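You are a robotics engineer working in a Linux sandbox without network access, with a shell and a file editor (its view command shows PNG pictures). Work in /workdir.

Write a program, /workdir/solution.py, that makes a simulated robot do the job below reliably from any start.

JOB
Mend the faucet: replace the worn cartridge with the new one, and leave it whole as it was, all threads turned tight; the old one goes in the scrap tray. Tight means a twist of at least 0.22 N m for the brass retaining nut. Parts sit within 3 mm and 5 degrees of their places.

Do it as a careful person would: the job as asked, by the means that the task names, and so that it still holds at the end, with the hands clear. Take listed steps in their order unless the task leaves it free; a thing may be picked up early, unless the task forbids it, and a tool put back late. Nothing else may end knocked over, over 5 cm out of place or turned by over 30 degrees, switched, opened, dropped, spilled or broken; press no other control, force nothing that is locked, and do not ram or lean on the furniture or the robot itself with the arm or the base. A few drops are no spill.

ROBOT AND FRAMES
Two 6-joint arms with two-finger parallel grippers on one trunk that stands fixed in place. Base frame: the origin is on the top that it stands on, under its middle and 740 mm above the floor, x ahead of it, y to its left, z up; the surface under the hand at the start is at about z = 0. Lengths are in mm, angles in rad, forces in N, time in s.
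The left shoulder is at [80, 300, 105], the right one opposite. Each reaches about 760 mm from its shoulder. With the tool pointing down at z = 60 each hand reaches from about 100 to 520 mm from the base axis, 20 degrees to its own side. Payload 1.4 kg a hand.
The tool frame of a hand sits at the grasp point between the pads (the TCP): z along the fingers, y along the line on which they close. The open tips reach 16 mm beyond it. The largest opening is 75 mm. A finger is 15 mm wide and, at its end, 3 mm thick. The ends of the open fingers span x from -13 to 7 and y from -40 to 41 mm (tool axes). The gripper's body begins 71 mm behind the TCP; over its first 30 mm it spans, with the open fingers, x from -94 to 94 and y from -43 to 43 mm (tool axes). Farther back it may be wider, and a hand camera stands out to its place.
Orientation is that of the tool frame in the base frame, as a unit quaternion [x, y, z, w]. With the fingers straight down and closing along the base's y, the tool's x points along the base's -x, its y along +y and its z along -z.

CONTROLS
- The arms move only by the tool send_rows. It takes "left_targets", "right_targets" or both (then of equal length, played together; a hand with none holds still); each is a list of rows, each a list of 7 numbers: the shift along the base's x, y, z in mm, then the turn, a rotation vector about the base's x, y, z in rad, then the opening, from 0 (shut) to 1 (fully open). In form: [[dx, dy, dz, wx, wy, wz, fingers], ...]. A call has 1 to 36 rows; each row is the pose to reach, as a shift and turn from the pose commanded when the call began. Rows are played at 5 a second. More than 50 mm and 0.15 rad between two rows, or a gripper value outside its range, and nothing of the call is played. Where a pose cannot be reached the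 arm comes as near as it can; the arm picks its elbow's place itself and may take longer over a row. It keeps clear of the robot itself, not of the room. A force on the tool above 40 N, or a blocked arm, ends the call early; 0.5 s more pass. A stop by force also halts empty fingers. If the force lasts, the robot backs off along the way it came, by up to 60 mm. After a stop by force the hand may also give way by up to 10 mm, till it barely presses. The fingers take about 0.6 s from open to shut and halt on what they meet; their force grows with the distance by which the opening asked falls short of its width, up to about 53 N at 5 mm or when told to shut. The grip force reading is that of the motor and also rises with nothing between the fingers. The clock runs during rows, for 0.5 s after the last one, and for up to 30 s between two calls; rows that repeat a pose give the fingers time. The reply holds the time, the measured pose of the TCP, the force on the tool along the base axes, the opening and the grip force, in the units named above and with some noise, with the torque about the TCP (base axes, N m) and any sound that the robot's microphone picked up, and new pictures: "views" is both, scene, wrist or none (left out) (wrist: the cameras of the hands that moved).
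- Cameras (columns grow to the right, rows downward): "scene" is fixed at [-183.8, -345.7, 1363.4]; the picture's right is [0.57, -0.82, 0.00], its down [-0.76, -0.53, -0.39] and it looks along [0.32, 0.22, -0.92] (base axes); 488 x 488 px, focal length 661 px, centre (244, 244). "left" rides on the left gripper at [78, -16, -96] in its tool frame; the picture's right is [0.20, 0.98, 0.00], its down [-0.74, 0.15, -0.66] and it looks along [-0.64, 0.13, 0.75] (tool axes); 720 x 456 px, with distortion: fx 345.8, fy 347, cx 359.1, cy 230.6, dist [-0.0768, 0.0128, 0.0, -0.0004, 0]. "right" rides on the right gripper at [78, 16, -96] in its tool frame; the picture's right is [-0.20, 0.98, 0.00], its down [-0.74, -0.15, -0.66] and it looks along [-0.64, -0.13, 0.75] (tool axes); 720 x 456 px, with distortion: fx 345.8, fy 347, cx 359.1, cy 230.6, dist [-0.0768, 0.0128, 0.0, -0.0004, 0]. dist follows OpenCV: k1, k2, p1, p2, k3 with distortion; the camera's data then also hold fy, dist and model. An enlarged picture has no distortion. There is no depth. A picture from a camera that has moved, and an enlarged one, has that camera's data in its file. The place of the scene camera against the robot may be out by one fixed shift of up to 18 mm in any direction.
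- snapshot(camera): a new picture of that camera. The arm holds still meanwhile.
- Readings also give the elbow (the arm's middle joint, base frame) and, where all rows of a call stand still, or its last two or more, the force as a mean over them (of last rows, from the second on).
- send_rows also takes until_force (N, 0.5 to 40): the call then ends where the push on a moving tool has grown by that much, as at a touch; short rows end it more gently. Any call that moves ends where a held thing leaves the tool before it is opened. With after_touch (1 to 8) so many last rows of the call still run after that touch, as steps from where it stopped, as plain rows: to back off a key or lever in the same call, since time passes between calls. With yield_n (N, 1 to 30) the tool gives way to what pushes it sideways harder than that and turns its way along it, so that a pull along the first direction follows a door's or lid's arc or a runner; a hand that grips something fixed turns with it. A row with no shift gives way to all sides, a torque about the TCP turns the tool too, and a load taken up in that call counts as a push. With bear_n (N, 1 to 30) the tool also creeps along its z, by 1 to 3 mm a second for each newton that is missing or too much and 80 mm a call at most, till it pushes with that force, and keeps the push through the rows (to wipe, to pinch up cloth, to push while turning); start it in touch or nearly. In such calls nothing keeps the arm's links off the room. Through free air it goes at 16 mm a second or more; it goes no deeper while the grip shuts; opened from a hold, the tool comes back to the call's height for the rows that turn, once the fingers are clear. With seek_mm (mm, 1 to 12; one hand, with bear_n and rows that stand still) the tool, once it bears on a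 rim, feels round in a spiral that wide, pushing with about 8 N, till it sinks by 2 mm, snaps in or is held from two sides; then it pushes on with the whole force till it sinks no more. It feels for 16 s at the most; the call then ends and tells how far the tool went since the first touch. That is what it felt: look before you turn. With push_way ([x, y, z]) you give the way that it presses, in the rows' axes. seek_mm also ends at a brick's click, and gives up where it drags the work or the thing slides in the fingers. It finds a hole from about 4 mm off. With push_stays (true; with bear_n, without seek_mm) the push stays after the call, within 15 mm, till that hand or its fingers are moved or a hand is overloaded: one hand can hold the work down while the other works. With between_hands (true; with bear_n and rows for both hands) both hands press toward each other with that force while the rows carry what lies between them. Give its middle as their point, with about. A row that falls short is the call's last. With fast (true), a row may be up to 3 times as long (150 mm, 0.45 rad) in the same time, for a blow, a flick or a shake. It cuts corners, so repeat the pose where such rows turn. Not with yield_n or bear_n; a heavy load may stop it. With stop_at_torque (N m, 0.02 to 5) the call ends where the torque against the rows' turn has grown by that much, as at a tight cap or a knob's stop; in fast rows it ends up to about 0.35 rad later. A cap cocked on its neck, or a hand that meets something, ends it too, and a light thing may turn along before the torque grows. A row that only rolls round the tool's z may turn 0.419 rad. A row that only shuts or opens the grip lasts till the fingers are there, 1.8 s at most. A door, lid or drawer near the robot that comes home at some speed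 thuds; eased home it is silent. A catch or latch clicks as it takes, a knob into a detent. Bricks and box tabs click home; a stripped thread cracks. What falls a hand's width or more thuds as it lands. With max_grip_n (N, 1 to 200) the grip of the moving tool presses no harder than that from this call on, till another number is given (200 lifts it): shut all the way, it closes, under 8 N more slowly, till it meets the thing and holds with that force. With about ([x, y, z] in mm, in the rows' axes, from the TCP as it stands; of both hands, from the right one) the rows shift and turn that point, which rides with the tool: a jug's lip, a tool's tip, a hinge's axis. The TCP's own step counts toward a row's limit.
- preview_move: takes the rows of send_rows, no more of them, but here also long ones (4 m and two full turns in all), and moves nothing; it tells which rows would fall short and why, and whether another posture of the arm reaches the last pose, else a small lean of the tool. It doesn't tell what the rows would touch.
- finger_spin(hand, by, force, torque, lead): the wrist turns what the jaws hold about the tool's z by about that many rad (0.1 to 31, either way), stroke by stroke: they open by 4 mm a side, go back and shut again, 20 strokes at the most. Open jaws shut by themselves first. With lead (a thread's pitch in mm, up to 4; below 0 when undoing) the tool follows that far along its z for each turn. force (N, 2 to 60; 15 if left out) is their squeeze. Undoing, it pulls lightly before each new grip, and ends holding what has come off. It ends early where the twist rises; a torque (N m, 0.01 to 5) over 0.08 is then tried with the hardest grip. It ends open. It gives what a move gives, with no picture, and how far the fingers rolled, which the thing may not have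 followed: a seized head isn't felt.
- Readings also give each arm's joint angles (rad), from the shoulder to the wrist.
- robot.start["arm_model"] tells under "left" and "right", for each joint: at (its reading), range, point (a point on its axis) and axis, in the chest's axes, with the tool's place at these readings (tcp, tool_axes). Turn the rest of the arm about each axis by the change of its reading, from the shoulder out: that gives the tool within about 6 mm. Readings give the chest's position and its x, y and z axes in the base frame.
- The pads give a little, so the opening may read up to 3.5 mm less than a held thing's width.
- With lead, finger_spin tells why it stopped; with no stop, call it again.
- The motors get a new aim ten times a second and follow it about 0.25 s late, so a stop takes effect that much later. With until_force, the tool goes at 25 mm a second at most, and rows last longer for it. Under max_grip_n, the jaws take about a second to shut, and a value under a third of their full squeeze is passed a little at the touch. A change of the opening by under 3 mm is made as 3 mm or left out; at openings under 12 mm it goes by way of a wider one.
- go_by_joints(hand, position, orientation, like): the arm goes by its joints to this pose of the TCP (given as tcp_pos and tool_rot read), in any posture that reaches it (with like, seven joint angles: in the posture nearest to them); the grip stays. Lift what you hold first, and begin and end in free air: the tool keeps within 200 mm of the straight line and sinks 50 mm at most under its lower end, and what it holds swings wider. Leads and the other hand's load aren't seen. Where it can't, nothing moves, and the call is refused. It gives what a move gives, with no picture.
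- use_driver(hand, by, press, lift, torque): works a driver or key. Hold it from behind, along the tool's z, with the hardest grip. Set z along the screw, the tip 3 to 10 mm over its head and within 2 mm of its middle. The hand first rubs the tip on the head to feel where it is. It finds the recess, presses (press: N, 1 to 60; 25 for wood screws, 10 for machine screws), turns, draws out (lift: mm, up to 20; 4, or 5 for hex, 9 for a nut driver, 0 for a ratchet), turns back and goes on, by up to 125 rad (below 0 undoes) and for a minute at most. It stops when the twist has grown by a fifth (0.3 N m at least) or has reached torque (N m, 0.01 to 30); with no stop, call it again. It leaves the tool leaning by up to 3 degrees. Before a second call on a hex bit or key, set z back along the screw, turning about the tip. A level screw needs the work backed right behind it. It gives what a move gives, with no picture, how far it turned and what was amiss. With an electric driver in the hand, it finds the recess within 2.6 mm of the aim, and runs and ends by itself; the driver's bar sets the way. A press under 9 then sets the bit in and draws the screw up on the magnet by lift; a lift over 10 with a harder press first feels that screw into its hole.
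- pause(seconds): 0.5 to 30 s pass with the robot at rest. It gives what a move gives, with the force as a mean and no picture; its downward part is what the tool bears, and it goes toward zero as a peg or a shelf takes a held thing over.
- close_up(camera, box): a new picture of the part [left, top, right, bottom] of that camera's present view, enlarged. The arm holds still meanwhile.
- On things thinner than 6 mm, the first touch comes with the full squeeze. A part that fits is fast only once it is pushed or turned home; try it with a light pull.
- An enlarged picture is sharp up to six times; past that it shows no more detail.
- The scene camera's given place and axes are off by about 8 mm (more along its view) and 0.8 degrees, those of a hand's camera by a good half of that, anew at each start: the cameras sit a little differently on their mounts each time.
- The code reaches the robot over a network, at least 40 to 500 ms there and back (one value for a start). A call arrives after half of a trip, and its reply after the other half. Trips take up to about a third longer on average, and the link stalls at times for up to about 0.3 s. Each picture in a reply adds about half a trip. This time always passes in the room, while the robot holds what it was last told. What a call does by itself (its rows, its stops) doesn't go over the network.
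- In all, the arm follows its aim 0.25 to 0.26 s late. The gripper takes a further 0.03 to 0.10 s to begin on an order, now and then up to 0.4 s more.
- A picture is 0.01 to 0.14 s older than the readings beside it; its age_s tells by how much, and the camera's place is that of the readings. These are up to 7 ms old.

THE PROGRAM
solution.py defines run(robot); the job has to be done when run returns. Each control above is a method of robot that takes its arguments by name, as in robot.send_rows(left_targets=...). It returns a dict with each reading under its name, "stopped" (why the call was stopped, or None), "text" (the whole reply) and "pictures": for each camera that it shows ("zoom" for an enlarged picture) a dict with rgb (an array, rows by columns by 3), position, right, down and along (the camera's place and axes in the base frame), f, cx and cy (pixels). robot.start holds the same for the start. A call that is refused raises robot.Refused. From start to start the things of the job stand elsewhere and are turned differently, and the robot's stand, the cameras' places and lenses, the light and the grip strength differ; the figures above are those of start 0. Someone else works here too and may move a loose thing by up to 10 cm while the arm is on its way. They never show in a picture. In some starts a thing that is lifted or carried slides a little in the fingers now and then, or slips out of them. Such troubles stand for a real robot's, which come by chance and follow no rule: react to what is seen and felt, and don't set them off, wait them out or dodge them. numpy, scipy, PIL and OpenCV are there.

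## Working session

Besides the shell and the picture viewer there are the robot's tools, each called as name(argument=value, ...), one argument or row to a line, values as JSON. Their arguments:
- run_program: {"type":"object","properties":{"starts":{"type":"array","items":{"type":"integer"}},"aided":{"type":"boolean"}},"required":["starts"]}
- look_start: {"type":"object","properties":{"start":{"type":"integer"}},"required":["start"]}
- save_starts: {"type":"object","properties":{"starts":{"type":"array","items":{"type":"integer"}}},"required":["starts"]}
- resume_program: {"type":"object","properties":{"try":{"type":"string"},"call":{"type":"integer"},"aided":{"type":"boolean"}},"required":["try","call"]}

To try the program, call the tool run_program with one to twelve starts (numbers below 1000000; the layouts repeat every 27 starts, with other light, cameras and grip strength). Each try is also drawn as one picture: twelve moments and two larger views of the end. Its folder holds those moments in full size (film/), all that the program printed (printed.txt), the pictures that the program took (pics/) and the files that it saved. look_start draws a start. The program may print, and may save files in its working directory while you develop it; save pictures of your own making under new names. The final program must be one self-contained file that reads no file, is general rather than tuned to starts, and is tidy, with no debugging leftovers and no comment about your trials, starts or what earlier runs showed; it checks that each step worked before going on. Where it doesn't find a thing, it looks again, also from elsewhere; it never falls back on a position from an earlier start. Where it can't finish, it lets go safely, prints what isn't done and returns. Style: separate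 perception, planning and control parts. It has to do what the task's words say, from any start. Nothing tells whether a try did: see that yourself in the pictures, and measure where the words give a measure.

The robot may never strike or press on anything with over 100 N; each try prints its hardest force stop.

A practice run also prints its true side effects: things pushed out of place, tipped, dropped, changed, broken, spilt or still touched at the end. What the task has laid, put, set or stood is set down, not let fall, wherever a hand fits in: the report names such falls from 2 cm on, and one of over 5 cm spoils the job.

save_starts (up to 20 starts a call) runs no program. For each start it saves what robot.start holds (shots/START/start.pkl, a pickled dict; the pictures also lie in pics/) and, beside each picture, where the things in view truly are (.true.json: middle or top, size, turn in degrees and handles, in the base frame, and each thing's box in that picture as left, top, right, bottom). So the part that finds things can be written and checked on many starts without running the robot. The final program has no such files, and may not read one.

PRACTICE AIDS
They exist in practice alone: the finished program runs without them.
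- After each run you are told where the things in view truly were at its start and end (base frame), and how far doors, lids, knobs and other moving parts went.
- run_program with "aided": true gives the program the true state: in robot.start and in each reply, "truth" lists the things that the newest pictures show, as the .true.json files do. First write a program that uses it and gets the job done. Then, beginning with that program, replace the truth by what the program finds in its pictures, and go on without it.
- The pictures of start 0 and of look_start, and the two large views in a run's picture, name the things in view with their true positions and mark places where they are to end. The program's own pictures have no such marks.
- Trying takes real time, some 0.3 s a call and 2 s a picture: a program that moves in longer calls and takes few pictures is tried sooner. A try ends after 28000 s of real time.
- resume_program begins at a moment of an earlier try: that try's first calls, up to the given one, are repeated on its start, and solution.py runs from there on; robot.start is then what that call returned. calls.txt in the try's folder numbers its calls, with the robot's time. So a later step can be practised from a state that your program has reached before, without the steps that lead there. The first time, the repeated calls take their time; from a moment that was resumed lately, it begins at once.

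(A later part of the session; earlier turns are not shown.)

run_program(
  starts=[27,28,30,32,34,36,41,45,48,53],
  aided=true,
)

```text
start 27: the program ran to its end; ended at 108 s after 71 calls; force stops 0; side effects: none; picture: runs/029_start27/film.png
truly, at the start (base frame, mm): old kitchen faucet middle [222.0, -81.0, 64.0], turned -83.0 degrees; new cartridge middle [321.0, -406.0, 38.0], turned -43.0 degrees; chrome dome middle [191.0, -158.0, 129.0], turned -83.0 degrees; faucet lever middle [158.0, -162.0, 155.0], turned -83.0 degrees; faucet scrap top [295.0, 271.0, 4.0], turned -125.0 degrees; scrap tray middle [295.0, 271.0, 15.0], turned -125.0 degrees; spare part board middle [281.0, -294.0, 8.0], turned -99.0 degrees; leaflet middle [551.0, 87.0, 133.0], turned -89.0 degrees; work light cord middle [819.0, -386.0, 52.0]
truly, at the end (base frame, mm): old kitchen faucet middle [222.0, -81.0, 64.0], turned -83.0 degrees; new cartridge middle [321.0, -406.0, 38.0], turned -43.0 degrees; chrome dome middle [191.0, -158.0, 129.0], turned -83.0 degrees; faucet lever middle [158.0, -162.0, 155.0], turned -83.0 degrees; faucet scrap top [295.0, 271.0, 4.0], turned -125.0 degrees; spare part board middle [281.0, -294.0, 8.0], turned -99.0 degrees; leaflet middle [551.0, 87.0, 133.0], turned -89.0 degrees
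0/12 troubles 3 t=107 real 536

start 28: the program ran to its end; ended at 705 s after 410 calls; force stops 0; side effects: none; picture: runs/029_start28/film.png
truly, at the start (base frame, mm): old kitchen faucet middle [229.0, 94.0, 64.0], turned -138.0 degrees; new cartridge middle [336.0, -241.0, 38.0], turned 95.0 degrees; chrome dome middle [148.0, 76.0, 129.0], turned -138.0 degrees; faucet lever middle [126.0, 101.0, 155.0], turned -138.0 degrees; faucet scrap top [344.0, 377.0, 4.0], turned -103.0 degrees; scrap tray middle [344.0, 377.0, 15.0], turned -103.0 degrees; spare part board middle [268.0, -138.0, 8.0], turned -87.0 degrees; leaflet middle [554.0, 85.0, 133.0], turned -91.0 degrees; work light plug middle [701.0, -344.0, -126.0], turned 90.0 degrees; work light cord middle [819.0, -236.0, 52.0]
truly, at the end (base frame, mm): old kitchen faucet middle [229.0, 95.0, 64.0], turned -138.0 degrees; chrome dome middle [148.0, 76.0, 129.0], turned -139.0 degrees; faucet lever middle [126.0, 101.0, 155.0], turned -138.0 degrees; worn cartridge middle [336.0, 372.0, 42.0], turned -58.0 degrees; scrap tray middle [344.0, 377.0, 15.0], turned -103.0 degrees; spare part board middle [268.0, -138.0, 8.0], turned -87.0 degrees
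12/12 troubles 1 t=705 real 4367

start 30: the program ran to its end; ended at 532 s after 356 calls; force stops 0; side effects: none; picture: runs/029_start30/film.png
truly, at the start (base frame, mm): old kitchen faucet middle [302.0, -64.0, 64.0], turned -113.0 degrees; new cartridge middle [387.0, -229.0, 17.0], turned -4.0 degrees; chrome dome middle [237.0, -115.0, 129.0], turned -113.0 degrees; faucet lever middle [206.0, -102.0, 155.0], turned -113.0 degrees; scrap tray middle [339.0, 250.0, 15.0], turned -81.0 degrees; spare part board middle [326.0, -325.0, 8.0], turned -110.0 degrees; leaflet middle [551.0, -83.0, 133.0], turned -90.0 degrees; work light cord middle [819.0, -436.0, 52.0]
truly, at the end (base frame, mm): old kitchen faucet middle [302.0, -64.0, 64.0], turned -113.0 degrees; new cartridge middle [236.0, -115.0, 117.0], turned -112.0 degrees; brass retaining nut middle [149.0, -174.0, 11.0], turned -18.0 degrees; chrome dome middle [401.0, -435.0, 14.0], turned 146.0 degrees; faucet lever middle [204.0, -459.0, 9.0], turned -171.0 degrees; worn cartridge middle [340.0, 248.0, 42.0], turned -48.0 degrees; spare part board middle [335.0, -323.0, 8.0], turned -109.0 degrees; scrap tray middle [339.0, 250.0, 15.0], turned -81.0 degrees; leaflet middle [551.0, -83.0, 133.0], turned -90.0 degrees
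8/12 troubles 5 t=532 real 2893

start 32: the program ran to its end; ended at 523 s after 284 calls; force stops 0; side effects: none; picture: runs/029_start32/film.png
truly, at the start (base frame, mm): old kitchen faucet middle [240.0, 74.0, 64.0], turned -62.0 degrees; new cartridge middle [310.0, -237.0, 38.0], turned -76.0 degrees; chrome dome middle [238.0, -9.0, 129.0], turned -62.0 degrees; faucet lever middle [209.0, -24.0, 155.0], turned -62.0 degrees; faucet scrap top [346.0, 484.0, 4.0], turned -120.0 degrees; spare part board middle [373.0, -158.0, 8.0], turned -88.0 degrees; scrap tray middle [346.0, 484.0, 15.0], turned -120.0 degrees; leaflet middle [547.0, 118.0, 133.0], turned -87.0 degrees; work light cord middle [819.0, -236.0, 52.0]
truly, at the end (base frame, mm): old kitchen faucet middle [240.0, 74.0, 64.0], turned -62.0 degrees; new cartridge middle [310.0, -237.0, 38.0], turned -76.0 degrees; brass retaining nut middle [394.0, -355.0, 11.0], turned 135.0 degrees; chrome dome middle [247.0, -144.0, 14.0], turned -77.0 degrees; faucet lever middle [270.0, -335.0, 9.0], turned -135.0 degrees; scrap tray middle [346.0, 484.0, 15.0], turned -120.0 degrees; spare part board middle [373.0, -158.0, 8.0], turned -88.0 degrees; leaflet middle [547.0, 118.0, 133.0], turned -87.0 degrees
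5/12 troubles 3 t=522 real 2906

start 34: the program ran to its end; ended at 304 s after 174 calls; force stops 0; side effects: faucet nut is still touched; picture: runs/029_start34/film.png
truly, at the start (base frame, mm): old kitchen faucet middle [251.0, -109.0, 64.0], turned -87.0 degrees; new cartridge middle [363.0, -450.0, 17.0], turned 20.0 degrees; chrome dome middle [214.0, -183.0, 129.0], turned -87.0 degrees; faucet lever middle [181.0, -184.0, 155.0], turned -87.0 degrees; faucet scrap top [287.0, 254.0, 4.0], turned -77.0 degrees; scrap tray middle [287.0, 254.0, 15.0], turned -77.0 degrees; spare part board middle [280.0, -361.0, 8.0], turned -63.0 degrees; leaflet middle [545.0, 7.0, 133.0], turned -94.0 degrees; work light cord middle [819.0, -386.0, 52.0]
truly, at the end (base frame, mm): old kitchen faucet middle [251.0, -109.0, 64.0], turned -87.0 degrees; new cartridge middle [414.0, -274.0, 38.0], turned -134.0 degrees; brass retaining nut middle [279.0, -409.0, 197.0], turned 121.0 degrees; chrome dome middle [501.0, -298.0, 14.0], turned -92.0 degrees; faucet lever middle [227.0, -456.0, 9.0], turned -166.0 degrees; worn cartridge middle [214.0, -183.0, 117.0], turned -87.0 degrees; faucet scrap top [287.0, 254.0, 4.0], turned -77.0 degrees; spare part board middle [280.0, -361.0, 8.0], turned -63.0 degrees; scrap tray middle [287.0, 254.0, 15.0], turned -77.0 degrees
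4/12 troubles 1 t=304 real 1936

start 36: the program ran to its end; ended at 470 s after 239 calls; force stops 0; side effects: none; picture: runs/029_start36/film.png
truly, at the start (base frame, mm): old kitchen faucet middle [261.0, -147.0, 64.0], turned -108.0 degrees; new cartridge middle [440.0, -350.0, 17.0], turned 98.0 degrees; chrome dome middle [201.0, -204.0, 129.0], turned -108.0 degrees; faucet lever middle [169.0, -194.0, 155.0], turned -108.0 degrees; faucet scrap top [262.0, 251.0, 4.0], turned -73.0 degrees; spare part board middle [339.0, -394.0, 8.0], turned -80.0 degrees; scrap tray middle [262.0, 251.0, 15.0], turned -73.0 degrees; leaflet middle [544.0, -9.0, 133.0], turned -87.0 degrees; work light cord middle [819.0, -436.0, 52.0]
truly, at the end (base frame, mm): old kitchen faucet middle [261.0, -147.0, 64.0], turned -108.0 degrees; new cartridge middle [443.0, -366.0, 18.0], turned 101.0 degrees; brass retaining nut middle [402.0, -192.0, 11.0], turned -75.0 degrees; chrome dome middle [399.0, -263.0, 14.0], turned -135.0 degrees; faucet lever middle [287.0, -418.0, 11.0], turned 179.0 degrees; worn cartridge middle [263.0, 249.0, 42.0], turned -85.0 degrees; faucet scrap top [262.0, 251.0, 4.0], turned -73.0 degrees; spare part board middle [339.0, -394.0, 8.0], turned -78.0 degrees; scrap tray middle [262.0, 251.0, 15.0], turned -73.0 degrees
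6/12 troubles 5 t=468 real 2509

start 41: the program ran to its end; ended at 686 s after 427 calls; force stops 0; side effects: none; picture: runs/029_start41/film.png
truly, at the start (base frame, mm): old kitchen faucet middle [262.0, 90.0, 64.0], turned -77.0 degrees; new cartridge middle [323.0, -329.0, 17.0], turned -169.0 degrees; chrome dome middle [239.0, 11.0, 129.0], turned -77.0 degrees; faucet lever middle [206.0, 4.0, 155.0], turned -77.0 degrees; faucet scrap top [349.0, 313.0, 4.0], turned -95.0 degrees; scrap tray middle [349.0, 313.0, 15.0], turned -95.0 degrees; spare part board middle [293.0, -214.0, 8.0], turned -98.0 degrees; leaflet middle [544.0, 69.0, 133.0], turned -91.0 degrees; work light cord middle [819.0, -336.0, 52.0]
truly, at the end (base frame, mm): old kitchen faucet middle [262.0, 90.0, 64.0], turned -77.0 degrees; chrome dome middle [239.0, 11.0, 129.0], turned -77.0 degrees; faucet lever middle [206.0, 3.0, 155.0], turned -77.0 degrees; worn cartridge middle [346.0, 310.0, 42.0], turned -5.0 degrees; faucet scrap top [349.0, 313.0, 4.0], turned -95.0 degrees; scrap tray middle [349.0, 313.0, 15.0], turned -95.0 degrees; spare part board middle [293.0, -214.0, 8.0], turned -98.0 degrees
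12/12 troubles 1 t=686 real 4009

start 45: the program ran to its end; ended at 756 s after 357 calls; force stops 0; side effects: none; picture: runs/029_start45/film.png
truly, at the start (base frame, mm): old kitchen faucet middle [213.0, 73.0, 64.0], turned -141.0 degrees; new cartridge middle [321.0, -342.0, 38.0], turned -115.0 degrees; chrome dome middle [132.0, 59.0, 129.0], turned -141.0 degrees; faucet lever middle [111.0, 85.0, 155.0], turned -141.0 degrees; faucet scrap top [334.0, 329.0, 4.0], turned -68.0 degrees; scrap tray middle [334.0, 329.0, 15.0], turned -68.0 degrees; spare part board middle [266.0, -227.0, 8.0], turned -63.0 degrees; leaflet middle [489.0, 16.0, 133.0], turned -88.0 degrees; work light cord middle [769.0, -386.0, 52.0]
truly, at the end (base frame, mm): old kitchen faucet middle [213.0, 73.0, 64.0], turned -141.0 degrees; new cartridge middle [132.0, 59.0, 117.0], turned -140.0 degrees; brass retaining nut middle [132.0, 59.0, 122.0], turned 134.0 degrees; faucet lever middle [229.0, 414.0, 9.0], turned -44.0 degrees; worn cartridge middle [330.0, 327.0, 42.0], turned -69.0 degrees; faucet scrap top [334.0, 329.0, 4.0], turned -68.0 degrees; scrap tray middle [334.0, 329.0, 15.0], turned -68.0 degrees; spare part board middle [266.0, -227.0, 8.0], turned -63.0 degrees
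10/12 troubles 3 t=754 real 4300

start 48: the program ran to its end; ended at 686 s after 391 calls; force stops 0; side effects: none; picture: runs/029_start48/film.png
truly, at the start (base frame, mm): old kitchen faucet middle [274.0, 99.0, 64.0], turned -73.0 degrees; new cartridge middle [276.0, -134.0, 38.0], turned 91.0 degrees; chrome dome middle [257.0, 18.0, 129.0], turned -73.0 degrees; faucet lever middle [225.0, 8.0, 155.0], turned -73.0 degrees; faucet scrap top [275.0, 415.0, 4.0], turned -90.0 degrees; scrap tray middle [275.0, 415.0, 15.0], turned -90.0 degrees; leaflet middle [510.0, 100.0, 133.0], turned -90.0 degrees; spare part board middle [210.0, -183.0, 8.0], turned -80.0 degrees; work light cord middle [769.0, -286.0, 52.0]
truly, at the end (base frame, mm): old kitchen faucet middle [274.0, 99.0, 64.0], turned -73.0 degrees; chrome dome middle [257.0, 18.0, 129.0], turned -70.0 degrees; faucet lever middle [225.0, 8.0, 155.0], turned -73.0 degrees; worn cartridge middle [273.0, 410.0, 42.0], turned 11.0 degrees; faucet scrap top [275.0, 415.0, 4.0], turned -90.0 degrees; scrap tray middle [275.0, 415.0, 15.0], turned -90.0 degrees; spare part board middle [210.0, -183.0, 8.0], turned -80.0 degrees; leaflet middle [510.0, 100.0, 133.0], turned -90.0 degrees
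12/12 troubles 1 t=685 real 4254

start 53: the program ran to its end; ended at 615 s after 371 calls; force stops 0; side effects: none; picture: runs/029_start53/film.png
truly, at the start (base frame, mm): old kitchen faucet middle [336.0, -65.0, 64.0], turned -83.0 degrees; new cartridge middle [378.0, -305.0, 50.0], turned 112.0 degrees; chrome dome middle [304.0, -141.0, 129.0], turned -83.0 degrees; faucet lever middle [271.0, -145.0, 155.0], turned -83.0 degrees; faucet scrap top [257.0, 296.0, 4.0], turned -110.0 degrees; spare part board middle [389.0, -272.0, 8.0], turned -115.0 degrees; scrap tray middle [257.0, 296.0, 15.0], turned -110.0 degrees; leaflet middle [560.0, 50.0, 133.0], turned -90.0 degrees; work light cord middle [819.0, -336.0, 52.0]
truly, at the end (base frame, mm): old kitchen faucet middle [336.0, -65.0, 64.0], turned -83.0 degrees; new cartridge middle [304.0, -141.0, 117.0], turned -81.0 degrees; brass retaining nut middle [304.0, -141.0, 122.0], turned 179.0 degrees; chrome dome middle [185.0, -51.0, 14.0], turned -61.0 degrees; faucet lever middle [284.0, -345.0, 9.0], turned -150.0 degrees; worn cartridge middle [252.0, 289.0, 42.0], turned -63.0 degrees; scrap tray middle [257.0, 296.0, 15.0], turned -110.0 degrees; spare part board middle [389.0, -272.0, 8.0], turned -115.0 degrees
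10/12 troubles 3 t=614 real 3561
```

```bash
cd /workdir; cat > dev/tr.sh <<'E'
#!/bin/bash
for d in runs/$1_start*; do echo "== $d"; grep -a "Trouble\|thud\|Stopped\|Error\|False\|left the\|out of reach\|crack" $d/log.txt | grep -v "stroke False" | cut -c1-${2:-170}; done
E
chmod +x dev/tr.sh; dev/tr.sh 029
```

```text
== runs/029_start27
34 t=60 Trouble: the faucet is not to be seen from close by.
46 t=78     ! send_rows right hand out of reach, approached as far as the arm can: row 1 (row 1: the arm would meet the other arm; short by 8.0 mm and 0.035 rad) | the le
46 t=78 Trouble: a pose is out of reach.
62 t=101     ! send_rows right hand out of reach, approached as far as the arm can: row 1 (row 1: the arm would meet the other arm; short by 8.0 mm and 0.035 rad) | the l
62 t=101 Trouble: a pose is out of reach.
66 t=104 Stopped: a pose is out of reach. Not done: survey the table, stand the new cartridge up, take the lever off, take the dome off, unscrew the nut, put the worn car
68 t=107     ! send_rows left hand out of reach, approached as far as the arm can: row 1 (row 1: the arm would meet the other arm; short by 35.0 mm and 0.122 rad) | the l
== runs/029_start28
253 t=430     ! send_rows stopped in row 9 (left hand): the held thing left the tool; the commanded pose is now the measured one
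253 t=430 Trouble: a part slipped from the fingers.
== runs/029_start30
51 t=91     ! send_rows heard: thud | stopped in row 19 (right hand): the held thing left the tool; the commanded pose is now the measured one
51 t=91 Trouble: a part slipped from the fingers.
83 t=134     ! send_rows heard: pop | stopped in row 7 (right hand): the held thing left the tool; the commanded pose is now the measured one
83 t=134 Trouble: a part slipped from the fingers.
211 t=337     see new cartridge False [284.3 -449.0 49.2] tilt 0 T [239.0, -432.0, 16.0] yaw -160.0 tilt 101 z [-14.0, 45.0]
311 t=469     see nut False [101.0 -109.6 18.7] tilt 0 T [149.0, -174.0, 11.0] yaw -18.0 tilt 0 z [0.0, 22.0]
321 t=484 Trouble: the nut is not to be found.
326 t=491     see nut False [101.0 -109.6 18.7] tilt 0 T [149.0, -174.0, 11.0] yaw -18.0 tilt 0 z [0.0, 22.0]
336 t=506 Trouble: the nut is not to be found.
341 t=512     see nut False [101.0 -109.6 18.7] tilt 0 T [149.0, -174.0, 11.0] yaw -18.0 tilt 0 z [0.0, 22.0]
351 t=527 Trouble: the nut is not to be found.
353 t=529 Stopped: the nut is not to be found. Not done: put the nut on, tighten the nut, put the dome on, put the lever on.
== runs/029_start32
187 t=365 Trouble: the scrap tray is not to be seen.
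232 t=437 Trouble: the scrap tray is not to be seen.
279 t=516 Trouble: the scrap tray is not to be seen.
281 t=519 Stopped: the scrap tray is not to be seen. Not done: put the worn cartridge in the tray, put the new cartridge in, seat the new cartridge, put the nut on, tight
== runs/029_start34
168 t=298 Trouble: stopped in row 28 (right hand): the arm was blocked (forearm on something outside); the commanded pose is now the measured one.
169 t=299 Stopped: stopped in row 3 (right hand): the arm was blocked; the commanded pose is now the measured one. Not done: unscrew the nut, put the worn cartridge in th
== runs/029_start36
52 t=114     ! send_rows stopped in row 5 (right hand): the held thing left the tool; the commanded pose is now the measured one
52 t=114 Trouble: a part slipped from the fingers.
65 t=135     ! send_rows heard: thud | stopped in row 9 (right hand): the held thing left the tool; the commanded pose is now the measured one
65 t=135 Trouble: a part slipped from the fingers.
194 t=396     see new cartridge False [422.9 -355.0 49.2] tilt 0 T [443.0, -366.0, 18.0] yaw 101.0 tilt 90 z [0.0, 35.0]
204 t=413 Trouble: the new cartridge is not to be found.
209 t=420     see new cartridge False [422.9 -355.0 49.2] tilt 0 T [443.0, -366.0, 18.0] yaw 101.0 tilt 90 z [0.0, 35.0]
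219 t=437 Trouble: the new cartridge is not to be found.
224 t=445     see new cartridge False [422.9 -355.0 49.2] tilt 0 T [443.0, -366.0, 18.0] yaw 101.0 tilt 90 z [0.0, 35.0]
234 t=462 Trouble: the new cartridge is not to be found.
236 t=465 Stopped: the new cartridge is not to be found. Not done: put the new cartridge in, seat the new cartridge, put the nut on, tighten the nut, put the dome on, put
== runs/029_start41
68 t=110     ! send_rows stopped in row 5 (right hand): the held thing left the tool; the commanded pose is now the measured one
68 t=110 Trouble: a part slipped from the fingers.
== runs/029_start45
312 t=676     see dome False [364.9 477.1 8.0] tilt 1 T [437.0, 483.0, 14.0] yaw -47.0 tilt 0 z [0.0, 28.0]
322 t=694 Trouble: the dome is not to be found.
327 t=702     see dome False [364.9 477.1 8.0] tilt 1 T [437.0, 483.0, 14.0] yaw -47.0 tilt 0 z [0.0, 28.0]
337 t=721 Trouble: the dome is not to be found.
342 t=729     see dome False [364.9 477.1 8.0] tilt 1 T [437.0, 483.0, 14.0] yaw -47.0 tilt 0 z [0.0, 28.0]
352 t=748 Trouble: the dome is not to be found.
354 t=751 Stopped: the dome is not to be found. Not done: put the dome on, put the lever on.
== runs/029_start48
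138 t=260     ! send_rows heard: thud | stopped in row 23 (left hand): the held thing left the tool; the commanded pose is now the measured one
138 t=260 Trouble: a part slipped from the fingers.
== runs/029_start53
326 t=550     see dome False [158.5 -104.0 14.7] tilt 0 T [185.0, -51.0, 14.0] yaw -61.0 tilt 0 z [0.0, 28.0]
336 t=565 Trouble: the dome is not to be found.
341 t=572     see dome False [158.5 -104.0 14.7] tilt 0 T [185.0, -51.0, 14.0] yaw -61.0 tilt 0 z [0.0, 28.0]
351 t=588 Trouble: the dome is not to be found.
356 t=594     see dome False [158.5 -104.0 14.7] tilt 0 T [185.0, -51.0, 14.0] yaw -61.0 tilt 0 z [0.0, 28.0]
366 t=610 Trouble: the dome is not to be found.
368 t=612 Stopped: the dome is not to be found. Not done: put the dome on, put the lever on.
```

```bash
cd /workdir; cat > dev/lg.sh <<'E'
#!/bin/bash
# run first last [width]
awk -v a=$2 -v b=$3 '$1>=a && $1<=b' runs/$1/log.txt | grep -av "${5:-  fit }" | sed 's/  */ /g; s/; the commanded pose is now the measured one//' | cut -c1-${4:-150}
E
chmod +x dev/lg.sh; dev/lg.sh 029_start28 236 275; echo; dev/lg.sh 029_start48 133 160
```

```text
236 t=403 roll 0.020 twist 0.0 j6 -0.528
237 t=404 roll 0.020 twist -0.15 j6 -0.520
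238 t=405 roll 0.020 twist -0.24 j6 -0.519
240 t=407 roll -0.070 twist 0.07 j6 -0.572
242 t=409 Done: seat the new cartridge.
242 t=409 hover left nut lean 4
245 t=418 travel left [287 516 78] [-4.3 3.0 -0.8 0.6 0.2 0.6]
247 t=418 see nut True [289.0 517.1 11.7] tilt 2 T [285.0, 522.0, 11.0] yaw -104.0 tilt 0 z [0.0, 22.0]
247 t=418 take nut
250 t=421 see nut True [290.5 515.3 11.3] tilt 2 T [285.0, 522.0, 11.0] yaw -104.0 tilt 0 z [0.0, 22.0]
251 t=426 settle [-1.0 -0.3 -0.2 -0.2 0.3 0.1] sag [1.6 2.3 3.6 0.9 -1.3 0.3]
252 t=427 shut 31.4 31.2 51.7
253 t=430 ! send_rows stopped in row 9 (left hand): the held thing left the tool
253 t=430 Trouble: a part slipped from the fingers.
255 t=432 hover left nut lean 4
258 t=437 travel left [290 515 76] [-0.3 0.9 1.4 -0.0 -0.4 -0.3]
260 t=437 see nut True [279.4 502.4 11.6] tilt 2 T [275.0, 507.0, 11.0] yaw -110.0 tilt 0 z [0.0, 22.0]
260 t=437 take nut
263 t=441 see nut True [280.0 501.5 11.8] tilt 2 T [275.0, 507.0, 11.0] yaw -110.0 tilt 0 z [0.0, 22.0]
264 t=445 settle [-0.6 1.8 -0.1 0.1 0.1 0.2] sag [-1.5 3.1 2.9 -0.5 0.6 -0.2]
265 t=448 settle [0.2 -0.1 -0.1 0.0 0.1 0.0] sag [-1.1 3.4 2.8 -0.8 0.3 -0.1]
266 t=450 shut 31.4 31.2 52.0
267 t=452 slide z=70.3 push 0 [1.4 0.4 -0.7 0.0 0.0 -0.1] f [-0 -1 -2]
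268 t=457 travel left [146 71 201] [-2.0 2.0 1.6 -0.0 0.5 -0.4]
268 t=457 line_up nut 52 nudge [0.0 0.0 0.0]
270 t=457 see nut True [144.5 72.4 187.8] tilt 5 T [146.0, 77.0, 184.0] yaw 146.0 tilt 4 z [171.0, 197.0]
271 t=462 settle [1.0 -0.3 -0.7 0.1 -0.1 -0.0] sag [-2.7 5.1 3.1 -2.3 1.6 -0.4]
273 t=462 see nut True [148.2 71.5 177.4] tilt 2 T [150.0, 77.0, 173.0] yaw 147.0 tilt 2 z [161.0, 185.0]
274 t=466 settle [0.1 -0.7 -0.4 0.1 0.2 -0.2] sag [-2.4 6.2 3.1 -3.5 1.3 -0.3]

134 t=244 shut 31.4 31.3 54.8
135 t=251 stroke False lift 6.9 twist 0.01 open 31.3 [-0.1 -2.8 -1.5 -0.4 0.5 -0.1]
136 t=252 slide z=155.9 push 0 [-0.5 -0.3 -2.2 0.2 0.4 0.1] f [-1 1 -5]
137 t=255 slide z=195.0 push 0 [1.4 -1.9 -1.2 -0.1 -0.0 0.0] f [0 -0 -1]
137 t=255 set_down nut [104 100 0]
138 t=260 ! send_rows heard: thud | stopped in row 23 (left hand): the held thing left the tool
138 t=260 Trouble: a part slipped from the fingers.
140 t=262 Done: unscrew the nut.
140 t=262 hover left worn cartridge lean 12
143 t=268 travel left [258 22 191] [1.0 -0.3 -3.1 0.3 0.0 0.0]
145 t=268 see worn cartridge True [259.1 19.8 126.3] tilt 0 T [258.0, 18.0, 117.0] yaw -73.0 tilt 0 z [77.0, 156.0]
145 t=268 take worn cartridge
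148 t=272 see worn cartridge True [258.8 19.3 126.5] tilt 0 T [258.0, 18.0, 117.0] yaw -73.0 tilt 0 z [77.0, 156.0]
149 t=274 shut 22.7 22.4 55.0
150 t=277 slide z=197.4 push 0 [0.9 0.4 -2.3 0.1 -0.0 0.2] f [-2 1 -3]
151 t=282 travel left [377 425 225] [-3.4 1.9 -1.6 0.4 0.5 0.1]
152 t=282 set_down worn cartridge [276 416 4]
153 t=287 travel left [273 415 103] [1.3 0.3 0.1 -0.0 -0.1 -0.3]
155 t=287 see worn cartridge True [276.6 415.5 88.9] tilt 1 T [272.0, 417.0, 79.0] yaw 11.0 tilt 1 z [40.0, 119.0]
156 t=290 slide z=72.3 push 0 [-0.2 -0.0 -0.4 0.2 0.2 -0.1] f [-0 -1 1]
157 t=291 slide z=66.3 push 0 [-1.1 -0.2 1.1 -0.1 0.4 0.2] f [-1 -2 4]
158 t=293 slide z=60.3 push 0 [-0.6 -0.9 6.8 -0.1 0.3 -0.1] f [-0 0 10]
```

```bash
cd /workdir; wc -l src/*.py; cat src/a_geo.py src/b_core.py
```

```text
  113 src/a_geo.py
  295 src/b_core.py
   57 src/c_models.py
  181 src/d_find.py
  167 src/d_world.py
   86 src/e_chain.py
  136 src/f_plan.py
  182 src/g_arm.py
  439 src/h_job.py
 1656 total
"""Mend a faucet: swap its worn cartridge for the new one and put it together again.

The file has five parts: geometry, perception, planning, control and the job.
Poses are 4 x 4 matrices; lengths are in mm and angles in rad.
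"""
from contextlib import suppress

import cv2
import numpy as np
from scipy.spatial import ConvexHull
from scipy.spatial.transform import Rotation

# ============================================================================
# Geometry
# ============================================================================

X, Y, Z = np.eye(3)
DEG = np.pi / 180
HOME = np.eye(4)
ALL_ROUND = np.arange(0, 360, 15) * DEG


def unit(v):
    v = np.asarray(v, float)
    return v / np.maximum(np.linalg.norm(v, axis=-1, keepdims=True), 1e-12)


def wrap(angle, period=2 * np.pi):
    return (angle + period / 2) % period - period / 2


def heading(angle):
    return np.array([np.cos(angle), np.sin(angle), 0.0])


def bearing(v):
    return np.arctan2(v[1], v[0])


def shift(v):
    pose = np.eye(4)
    pose[:3, 3] = v
    return pose


def frame(origin, axes):
    pose = shift(origin)
    pose[:3, :3] = Rotation.from_matrix(np.transpose(axes)).as_matrix()
    return pose


def turn(vector, about=(0, 0, 0)):
    """The turn by a rotation vector about a point."""
    pose = np.eye(4)
    pose[:3, :3] = cv2.Rodrigues(np.asarray(vector, float))[0]
    pose[:3, 3] = about - pose[:3, :3] @ np.asarray(about, float)
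    return pose


def turn_between(a, b):
    """The rotation vector of the shortest turn from direction a to direction b."""
    axis = np.cross(unit(a), unit(b))
    return unit(axis) * np.arctan2(np.linalg.norm(axis), unit(a) @ unit(b))


def rotation_vector(pose):
    return Rotation.from_matrix(pose[:3, :3]).as_rotvec()


def inverse(pose):
    return np.linalg.inv(pose)


def carry(pose, points):
    return np.asarray(points, float) @ pose[:3, :3].T + pose[:3, 3]


def place(pose):
    return pose[:3, 3]


def yaw_of(pose):
    return np.arctan2(pose[1, 0] - pose[0, 1], pose[0, 0] + pose[1, 1])


def tilt_of(pose):
    return np.arccos(np.clip(pose[2, 2], -1, 1))


def difference(a, b):
    """Shift and rotation vector, in base axes, that lead from pose b to pose a."""
    return np.r_[place(a) - place(b), rotation_vector(a @ inverse(b))]


def moved(pose, step):
    """The pose after a shift and a turn about its own origin, both in base axes."""
    return shift(step[:3]) @ turn(step[3:], place(pose)) @ pose


def blend(a, b, share):
    return moved(a, difference(b, a) * share)


def raised(pose, lift):
    return shift(Z * lift) @ pose


def turns_of(pose, angles):
    return [turn(Z * angle, place(pose)) @ pose for angle in angles]


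class Trouble(Exception):
    """A step did not work out."""


# ============================================================================
# Perception: cameras, solid models and fitting them to the edges in pictures
# ============================================================================

class View:
    """A picture with its camera, whose pose may be corrected."""

    def __init__(self, picture):
        self.rgb = np.asarray(picture["rgb"], np.uint8)
        self.given = self.pose = frame(picture["position"], [picture[k] for k in ("right", "down", "along")])
        self.focal = np.array([picture["f"], picture.get("fy", picture["f"])], float)
        self.centre = np.array([picture["cx"], picture["cy"]], float)
        self.dist = np.array(picture.get("dist", np.zeros(5)), float)
        self.size = np.array(self.rgb.shape[1::-1])
        self.log = np.log(cv2.GaussianBlur(self.rgb.astype(np.float32), (0, 0), 0.8) + 25)
        self.fields = {}

    @property
    def eye(self):
        return place(self.pose)

    def project(self, points):
        local = (np.asarray(points, float) - self.eye) @ self.pose[:3, :3]
        x, y = np.moveaxis(local[..., :2] / np.maximum(local[..., 2:], 1e-3), -1, 0)
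        k1, k2, p1, p2, k3 = self.dist
        r = np.minimum(x * x + y * y, 3.0)
        gain = 1 + r * (k1 + r * (k2 + r * k3))
        bent = [x * gain + 2 * p1 * x * y + p2 * (r + 2 * x * x),
                y * gain + 2 * p2 * x * y + p1 * (r + 2 * y * y)]
        return np.stack(bent, -1) * self.focal + self.centre

    def ray(self, pixel):
        matrix = np.diag([*self.focal, 1.0])
        matrix[:2, 2] = self.centre
        flat = cv2.undistortPoints(np.array([[pixel]], float), matrix, self.dist)[0, 0]
        return self.pose[:3, :3] @ [*flat, 1.0]

    def at_height(self, pixel, z):
        ray = self.ray(pixel)
        return self.eye + ray * (z - self.eye[2]) / min(ray[2], -1e-3)

    def pixels_per_mm(self, point):
        return self.focal[0] / max((point - self.eye) @ self.pose[:3, 2], 20.0)

    def shows(self, pixels, border=2):
        return np.all((pixels > border) & (pixels < self.size - 1 - border), axis=-1)

    def outline(self, points, tangents):
        """Pixels and unit normals of edge points."""
        pixels = self.project(points)
        along = unit(self.project(points + 0.1 * tangents) - pixels)
        return pixels, np.c_[-along[:, 1], along[:, 0]]

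    def edge_field(self, blur):
        """Edge directions as doubled angles, near unit length on any clear edge."""
        if blur not in self.fields:
            gx, gy = (cv2.Sobel(self.log, -1, *d, scale=1 / 8) for d in ((1, 0), (0, 1)))
            field = np.dstack([(gx * gx - gy * gy).sum(2), (2 * gx * gy).sum(2)])
            field /= (gx * gx + gy * gy).sum(2)[..., None] + 0.05 ** 2
            self.fields[blur] = cv2.GaussianBlur(field, (0, 0), blur)
        return self.fields[blur]

    def edges_across(self, pixels, normals, reach):
        """Offsets and clearness (0 to 1) of the edges on a line across each point."""
        steps = np.arange(-reach - 2, reach + 3, dtype=float)
        line = pixels[:, None] + steps[:, None] * normals[:, None]
        side = 1.5 * np.c_[normals[:, 1], -normals[:, 0]][:, None]
        strips = [sample(self.log, line + k * side) for k in (-1, 0, 1)]
        mean = sum(strips) / 3
        slope = np.linalg.norm(mean[:, 2:] - mean[:, :-2], axis=2) / 2
        slant = np.linalg.norm(strips[2] - strips[0], axis=2)[:, 2:-2] / 3
        before, here, after = slope[:, :-2], slope[:, 1:-1], slope[:, 2:]
        peak = (here > before) & (here >= after)
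        offsets = steps[2:-2] + peak * 0.5 * (after - before) / np.maximum(2 * here - before - after, 1e-9)
        return offsets, peak * here ** 2 / (here ** 2 + 6 * slant ** 2 + 0.035 ** 2)


def sample(image, pixels):
    return cv2.remap(image, pixels.astype(np.float32), None, cv2.INTER_LINEAR,
                     borderMode=cv2.BORDER_REPLICATE)


def segment_points(a, b, spacing):
    a, b = np.asarray(a, float), np.asarray(b, float)
    count = max(1, int(np.linalg.norm(b - a) / spacing))
    points = a + (np.arange(count)[:, None] + 0.5) / count * (b - a)
    return np.c_[points, np.tile(unit(b - a), (count, 1))]


class Block:
    """A convex solid with the straight edges that are worth looking for."""

    def __init__(self, corners, lines=(), spacing=2.0):
        self.corners = np.asarray(corners, float)
        self.middle = self.corners.mean(0)
        self.planes = np.unique(ConvexHull(self.corners).equations.round(6), axis=0)
        self.marks = np.vstack([np.zeros((0, 6))] + [segment_points(a, b, spacing) for a, b in lines])

    @classmethod
    def between(cls, bottom, top, spacing=2.0):
        """The solid between two polygons, with all its edges."""
        bottom, top = np.asarray(bottom, float), np.asarray(top, float)
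        lines = [*zip(bottom, np.roll(bottom, 1, 0)), *zip(top, np.roll(top, 1, 0)), *zip(bottom, top)]
        return cls(np.vstack([bottom, top]), lines, spacing)

    @classmethod
    def prism(cls, polygon, low, high, spacing=2.0):
        return cls.between([(x, y, low) for x, y in polygon], [(x, y, high) for x, y in polygon], spacing)

    def edges(self, eye):
        return self.marks

    def crossing(self, points, eye):
        """Where the lines from the points to the eye enter and leave, as shares."""
        start = points @ self.planes[:, :3].T + self.planes[:, 3] + 0.3
        rate = (eye - points) @ self.planes[:, :3].T
        share = -start / np.where(rate == 0, 1e-9, rate)
        return np.where(rate < 0, share, 0).max(1).clip(0), np.where(rate >= 0, share, 1).min(1).clip(None, 1)

    def hides(self, points, eye):
        enter, leave = self.crossing(points, eye)
        return enter < leave

    def distance(self, points):
        return (points @ self.planes[:, :3].T + self.planes[:, 3]).max(-1)


class Lathe:
    """A solid of revolution. Its profile of (r, z) runs counterclockwise; a corner
    given as (r, z, True) shows as a ring."""

    CELL = 0.2

    def __init__(self, profile, pose=HOME, spacing=2.0):
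        self.pose, self.back = pose, inverse(pose)
        corners = np.array([corner[:2] for corner in profile], float)
        self.low = np.array([0, corners[:, 1].min()]) - 1
        self.radius, self.top = corners.max(0)
        cells = (corners - self.low) / self.CELL
        section = np.zeros((cells.max(0)[::-1] + 6).astype(int), np.uint8)
        cv2.fillPoly(section, [cells.round().astype(np.int32)], 1)
        section[:, :5] = section[:, 5:6]
        self.section = cv2.erode(section, np.ones((4, 4), np.uint8)) > 0
        self.box = Block.prism(rectangle(2 * self.radius + 1, 2 * self.radius + 1), self.low[1], self.top + 1)
        self.middle = carry(pose, self.box.middle)
        self.rings = np.vstack([np.zeros((0, 6))] + [ring(*c[:2], spacing) for c in profile if len(c) > 2])
        walls = [segment_points([*a, 0], [*b, 0], spacing) for a, b in zip(corners, corners[1:]) if b[1] > a[1]]
        self.walls = np.vstack([np.zeros((0, 6))] + walls)

    def edges(self, eye):
        eye = carry(self.back, eye)
        r, z, _, dr, dz, _ = self.walls.T
        cosine = (dz * r + dr * (eye[2] - z)) / (dz * np.hypot(*eye[:2]) + 1e-9)
        marks = [self.rings]
        for sign in (1, -1):
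            angle = bearing(eye) + sign * np.arccos(cosine.clip(-1, 1))
            c, s = np.cos(angle), np.sin(angle)
            points = np.c_[r * c, r * s, z]
            tangents = unit(np.cross(np.c_[dz * c, dz * s, -dr], eye - points))
            marks.append(np.c_[points, tangents][np.abs(cosine) < 1])
        return carry_marks(self.pose, np.vstack(marks))

    def hides(self, points, eye):
        points, eye = carry(self.back, points), carry(self.back, eye)
        enter, leave = self.box.crossing(points, eye)
        hidden = enter < leave
        shares = np.linspace(enter[hidden], leave[hidden], 40).T[..., None]
        path = points[hidden, None] + shares * (eye - points[hidden, None])
        column = ((np.hypot(path[..., 0], path[..., 1]) - self.low[0]) / self.CELL + 1).astype(int)
        row = ((path[..., 2] - self.low[1]) / self.CELL + 1).astype(int)
        rows, columns = self.section.shape
        hidden[hidden] = self.section[row.clip(0, rows - 1), column.clip(0, columns - 1)].any(1)
        return hidden

    def distance(self, points):
        x, y, z = carry(self.back, points).T
        return np.max([np.hypot(x, y) - self.radius, self.low[1] - z, z - self.top], 0)


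def rectangle(width, length, chamfer=0.0, middle=(0, 0)):
    x, y = width / 2, length / 2
    corners = [(x, y - chamfer), (x - chamfer, y), (chamfer - x, y), (-x, y - chamfer)]
    corners = np.array(corners if chamfer else corners[::2])
    return np.vstack([corners, -corners]) + middle


def ring(radius, z, spacing):
    angle = np.linspace(0, 2 * np.pi, max(8, int(2 * np.pi * radius / spacing)), endpoint=False)
    c, s = np.cos(angle), np.sin(angle)
    return np.c_[radius * c, radius * s, z + 0 * c, -s, c, 0 * c]


def middle_of(solids):
    """The point on the z axis that is level with the solids' middles."""
    return Z * np.mean([solid.middle[2] for solid in solids])


def carry_marks(pose, marks):
    return np.c_[carry(pose, marks[:, :3]), marks[:, 3:] @ pose[:3, :3].T]


def hidden_by(bodies, points, eye):
    """Which points the bodies, given as (solids, pose), hide from the eye."""
    hidden = np.zeros(len(points), bool)
    for solids, pose in bodies:
        back = inverse(pose)
        local, local_eye = carry(back, points), carry(back, eye)
        for solid in solids:
            hidden[~hidden] = solid.hides(local[~hidden], local_eye)
    return hidden


def visible_marks(solids, pose, eye, others=()):
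    """Edge points and tangents of the solids, in their own frame, that the eye sees."""
    marks = np.vstack([solid.edges(carry(inverse(pose), eye)) for solid in solids])
    return marks[~hidden_by([(solids, pose), *others], carry(pose, marks[:, :3]), eye)]


def best_shift(view, marks, reach, depth):
    """Slide the edge points by up to `reach` in x and y and `depth` along the line of sight.
    Returns how well they best meet the picture's edges, and that shift."""
    marks = marks[view.shows(view.project(marks[:, :3]))]
    if len(marks) < 20:
        return -1.0, np.zeros(3)
    marks = marks[::len(marks) // 250 + 1]
    points, middle = marks[:, :3], marks[:, :3].mean(0)
    pixels, normals = view.outline(points, marks[:, 3:])
    scale = view.pixels_per_mm(middle)
    stride = max(2, round(reach * scale / 14))
    across, along = (np.arange(-round(far / step), round(far / step) + 1) * step
                     for far, step in ((reach, stride / scale), (depth, max(4.0, 3 * stride / scale))))
    shifts = np.stack(np.meshgrid(across, across, along), -1).reshape(-1, 3) @ [X, Y, unit(middle - view.eye)]
    slopes = np.stack([view.project(points + axis) - pixels for axis in (X, Y, Z)]).astype(np.float32)
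    field = sample(view.edge_field(0.6 * stride), pixels + np.tensordot(shifts.astype(np.float32), slopes, 1))
    nx, ny = normals.T
    scores = (field[..., 0] @ (nx * nx - ny * ny) + field[..., 1] @ (2 * nx * ny)) / max(len(points), 60)
    return scores.max(), shifts[scores.argmax()]


def refine(solids, pose, views, expected, spread, others=(), widths=(3.0, 2.0, 1.4, 1.0, 0.7)):
    """Fit the pose to the edges in the views, which share one eye.

    The pose is held near `expected` by `spread`: three lengths along the base's axes and three
    angles about its own. Returns the pose and the share of the outline that was found.
    """
    axes = np.eye(6)
    axes[3:, 3:] = expected[:3, :3]
    stiffness = axes @ np.diag(1 / np.square(spread)) @ axes.T
    pivot = shift(middle_of(solids))
    found = np.zeros(0)
    for width in widths:
        local = visible_marks(solids, pose, views[0].eye, others)
        for _ in range(3):
            marks = carry_marks(pose, local)
            normal, pull = stiffness.copy(), stiffness @ difference(expected @ pivot, pose @ pivot)
            found = np.zeros(0)
            for view in views:
                jacobian, offset, weight, blur = edge_pull(view, marks, place(pose @ pivot), width)
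                normal += (jacobian.T * weight) @ jacobian / (3 * blur) ** 2
                pull += (jacobian.T * weight) @ offset / (3 * blur) ** 2
                found = np.r_[found, weight]
            pose = moved(pose @ pivot, np.linalg.solve(normal, pull)) @ inverse(pivot)
    return pose, found.sum() / max(len(found), 60)


def edge_pull(view, marks, origin, width):
    """For each edge point in the view: how a move of the body shifts it across its edge,
    how far off the picture's edge lies, and how surely there is one."""
    blur = width * np.sqrt(view.focal[0] / 346)
    pixels, normals = view.outline(marks[:, :3], marks[:, 3:])
    keep = view.shows(pixels, 4)
    points, pixels, normals = marks[keep, :3], pixels[keep], normals[keep]
    if not keep.any():
        return np.zeros((0, 6)), np.zeros(0), np.zeros(0), blur
    offsets, clearness = view.edges_across(pixels, normals, int(3 * blur + 1))
    likelihood = clearness * np.exp(-0.5 * (offsets / blur) ** 2)
    total = likelihood.sum(1)
    slopes = np.stack([((view.project(points + 0.1 * axis) - pixels) * normals).sum(1) / 0.1
                       for axis in (X, Y, Z)], 1)
    offset = (likelihood * offsets).sum(1) / (total + 1e-9)
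    return np.c_[slopes, np.cross(points - origin, slopes)], offset, 1.25 * total / (total + 0.25), blur


def locate(solids, guesses, views, reach, depth, spread, others=(), tries=3):
    """Search round each guessed pose and refine the likeliest: (pose, share of outline found)."""
    ranked = []
    for guess in guesses:
        marks = carry_marks(guess, visible_marks(solids, guess, views[0].eye, others))
        score, step = best_shift(views[0], marks, reach, depth)
        ranked.append((score, shift(step) @ guess, guess))
    ranked.sort(key=lambda entry: -entry[0])
    fits = [refine(solids, pose, views, guess, spread, others) for _, pose, guess in ranked[:tries]]
    return max(fits, key=lambda fit: fit[1], default=(HOME, 0.0))
```

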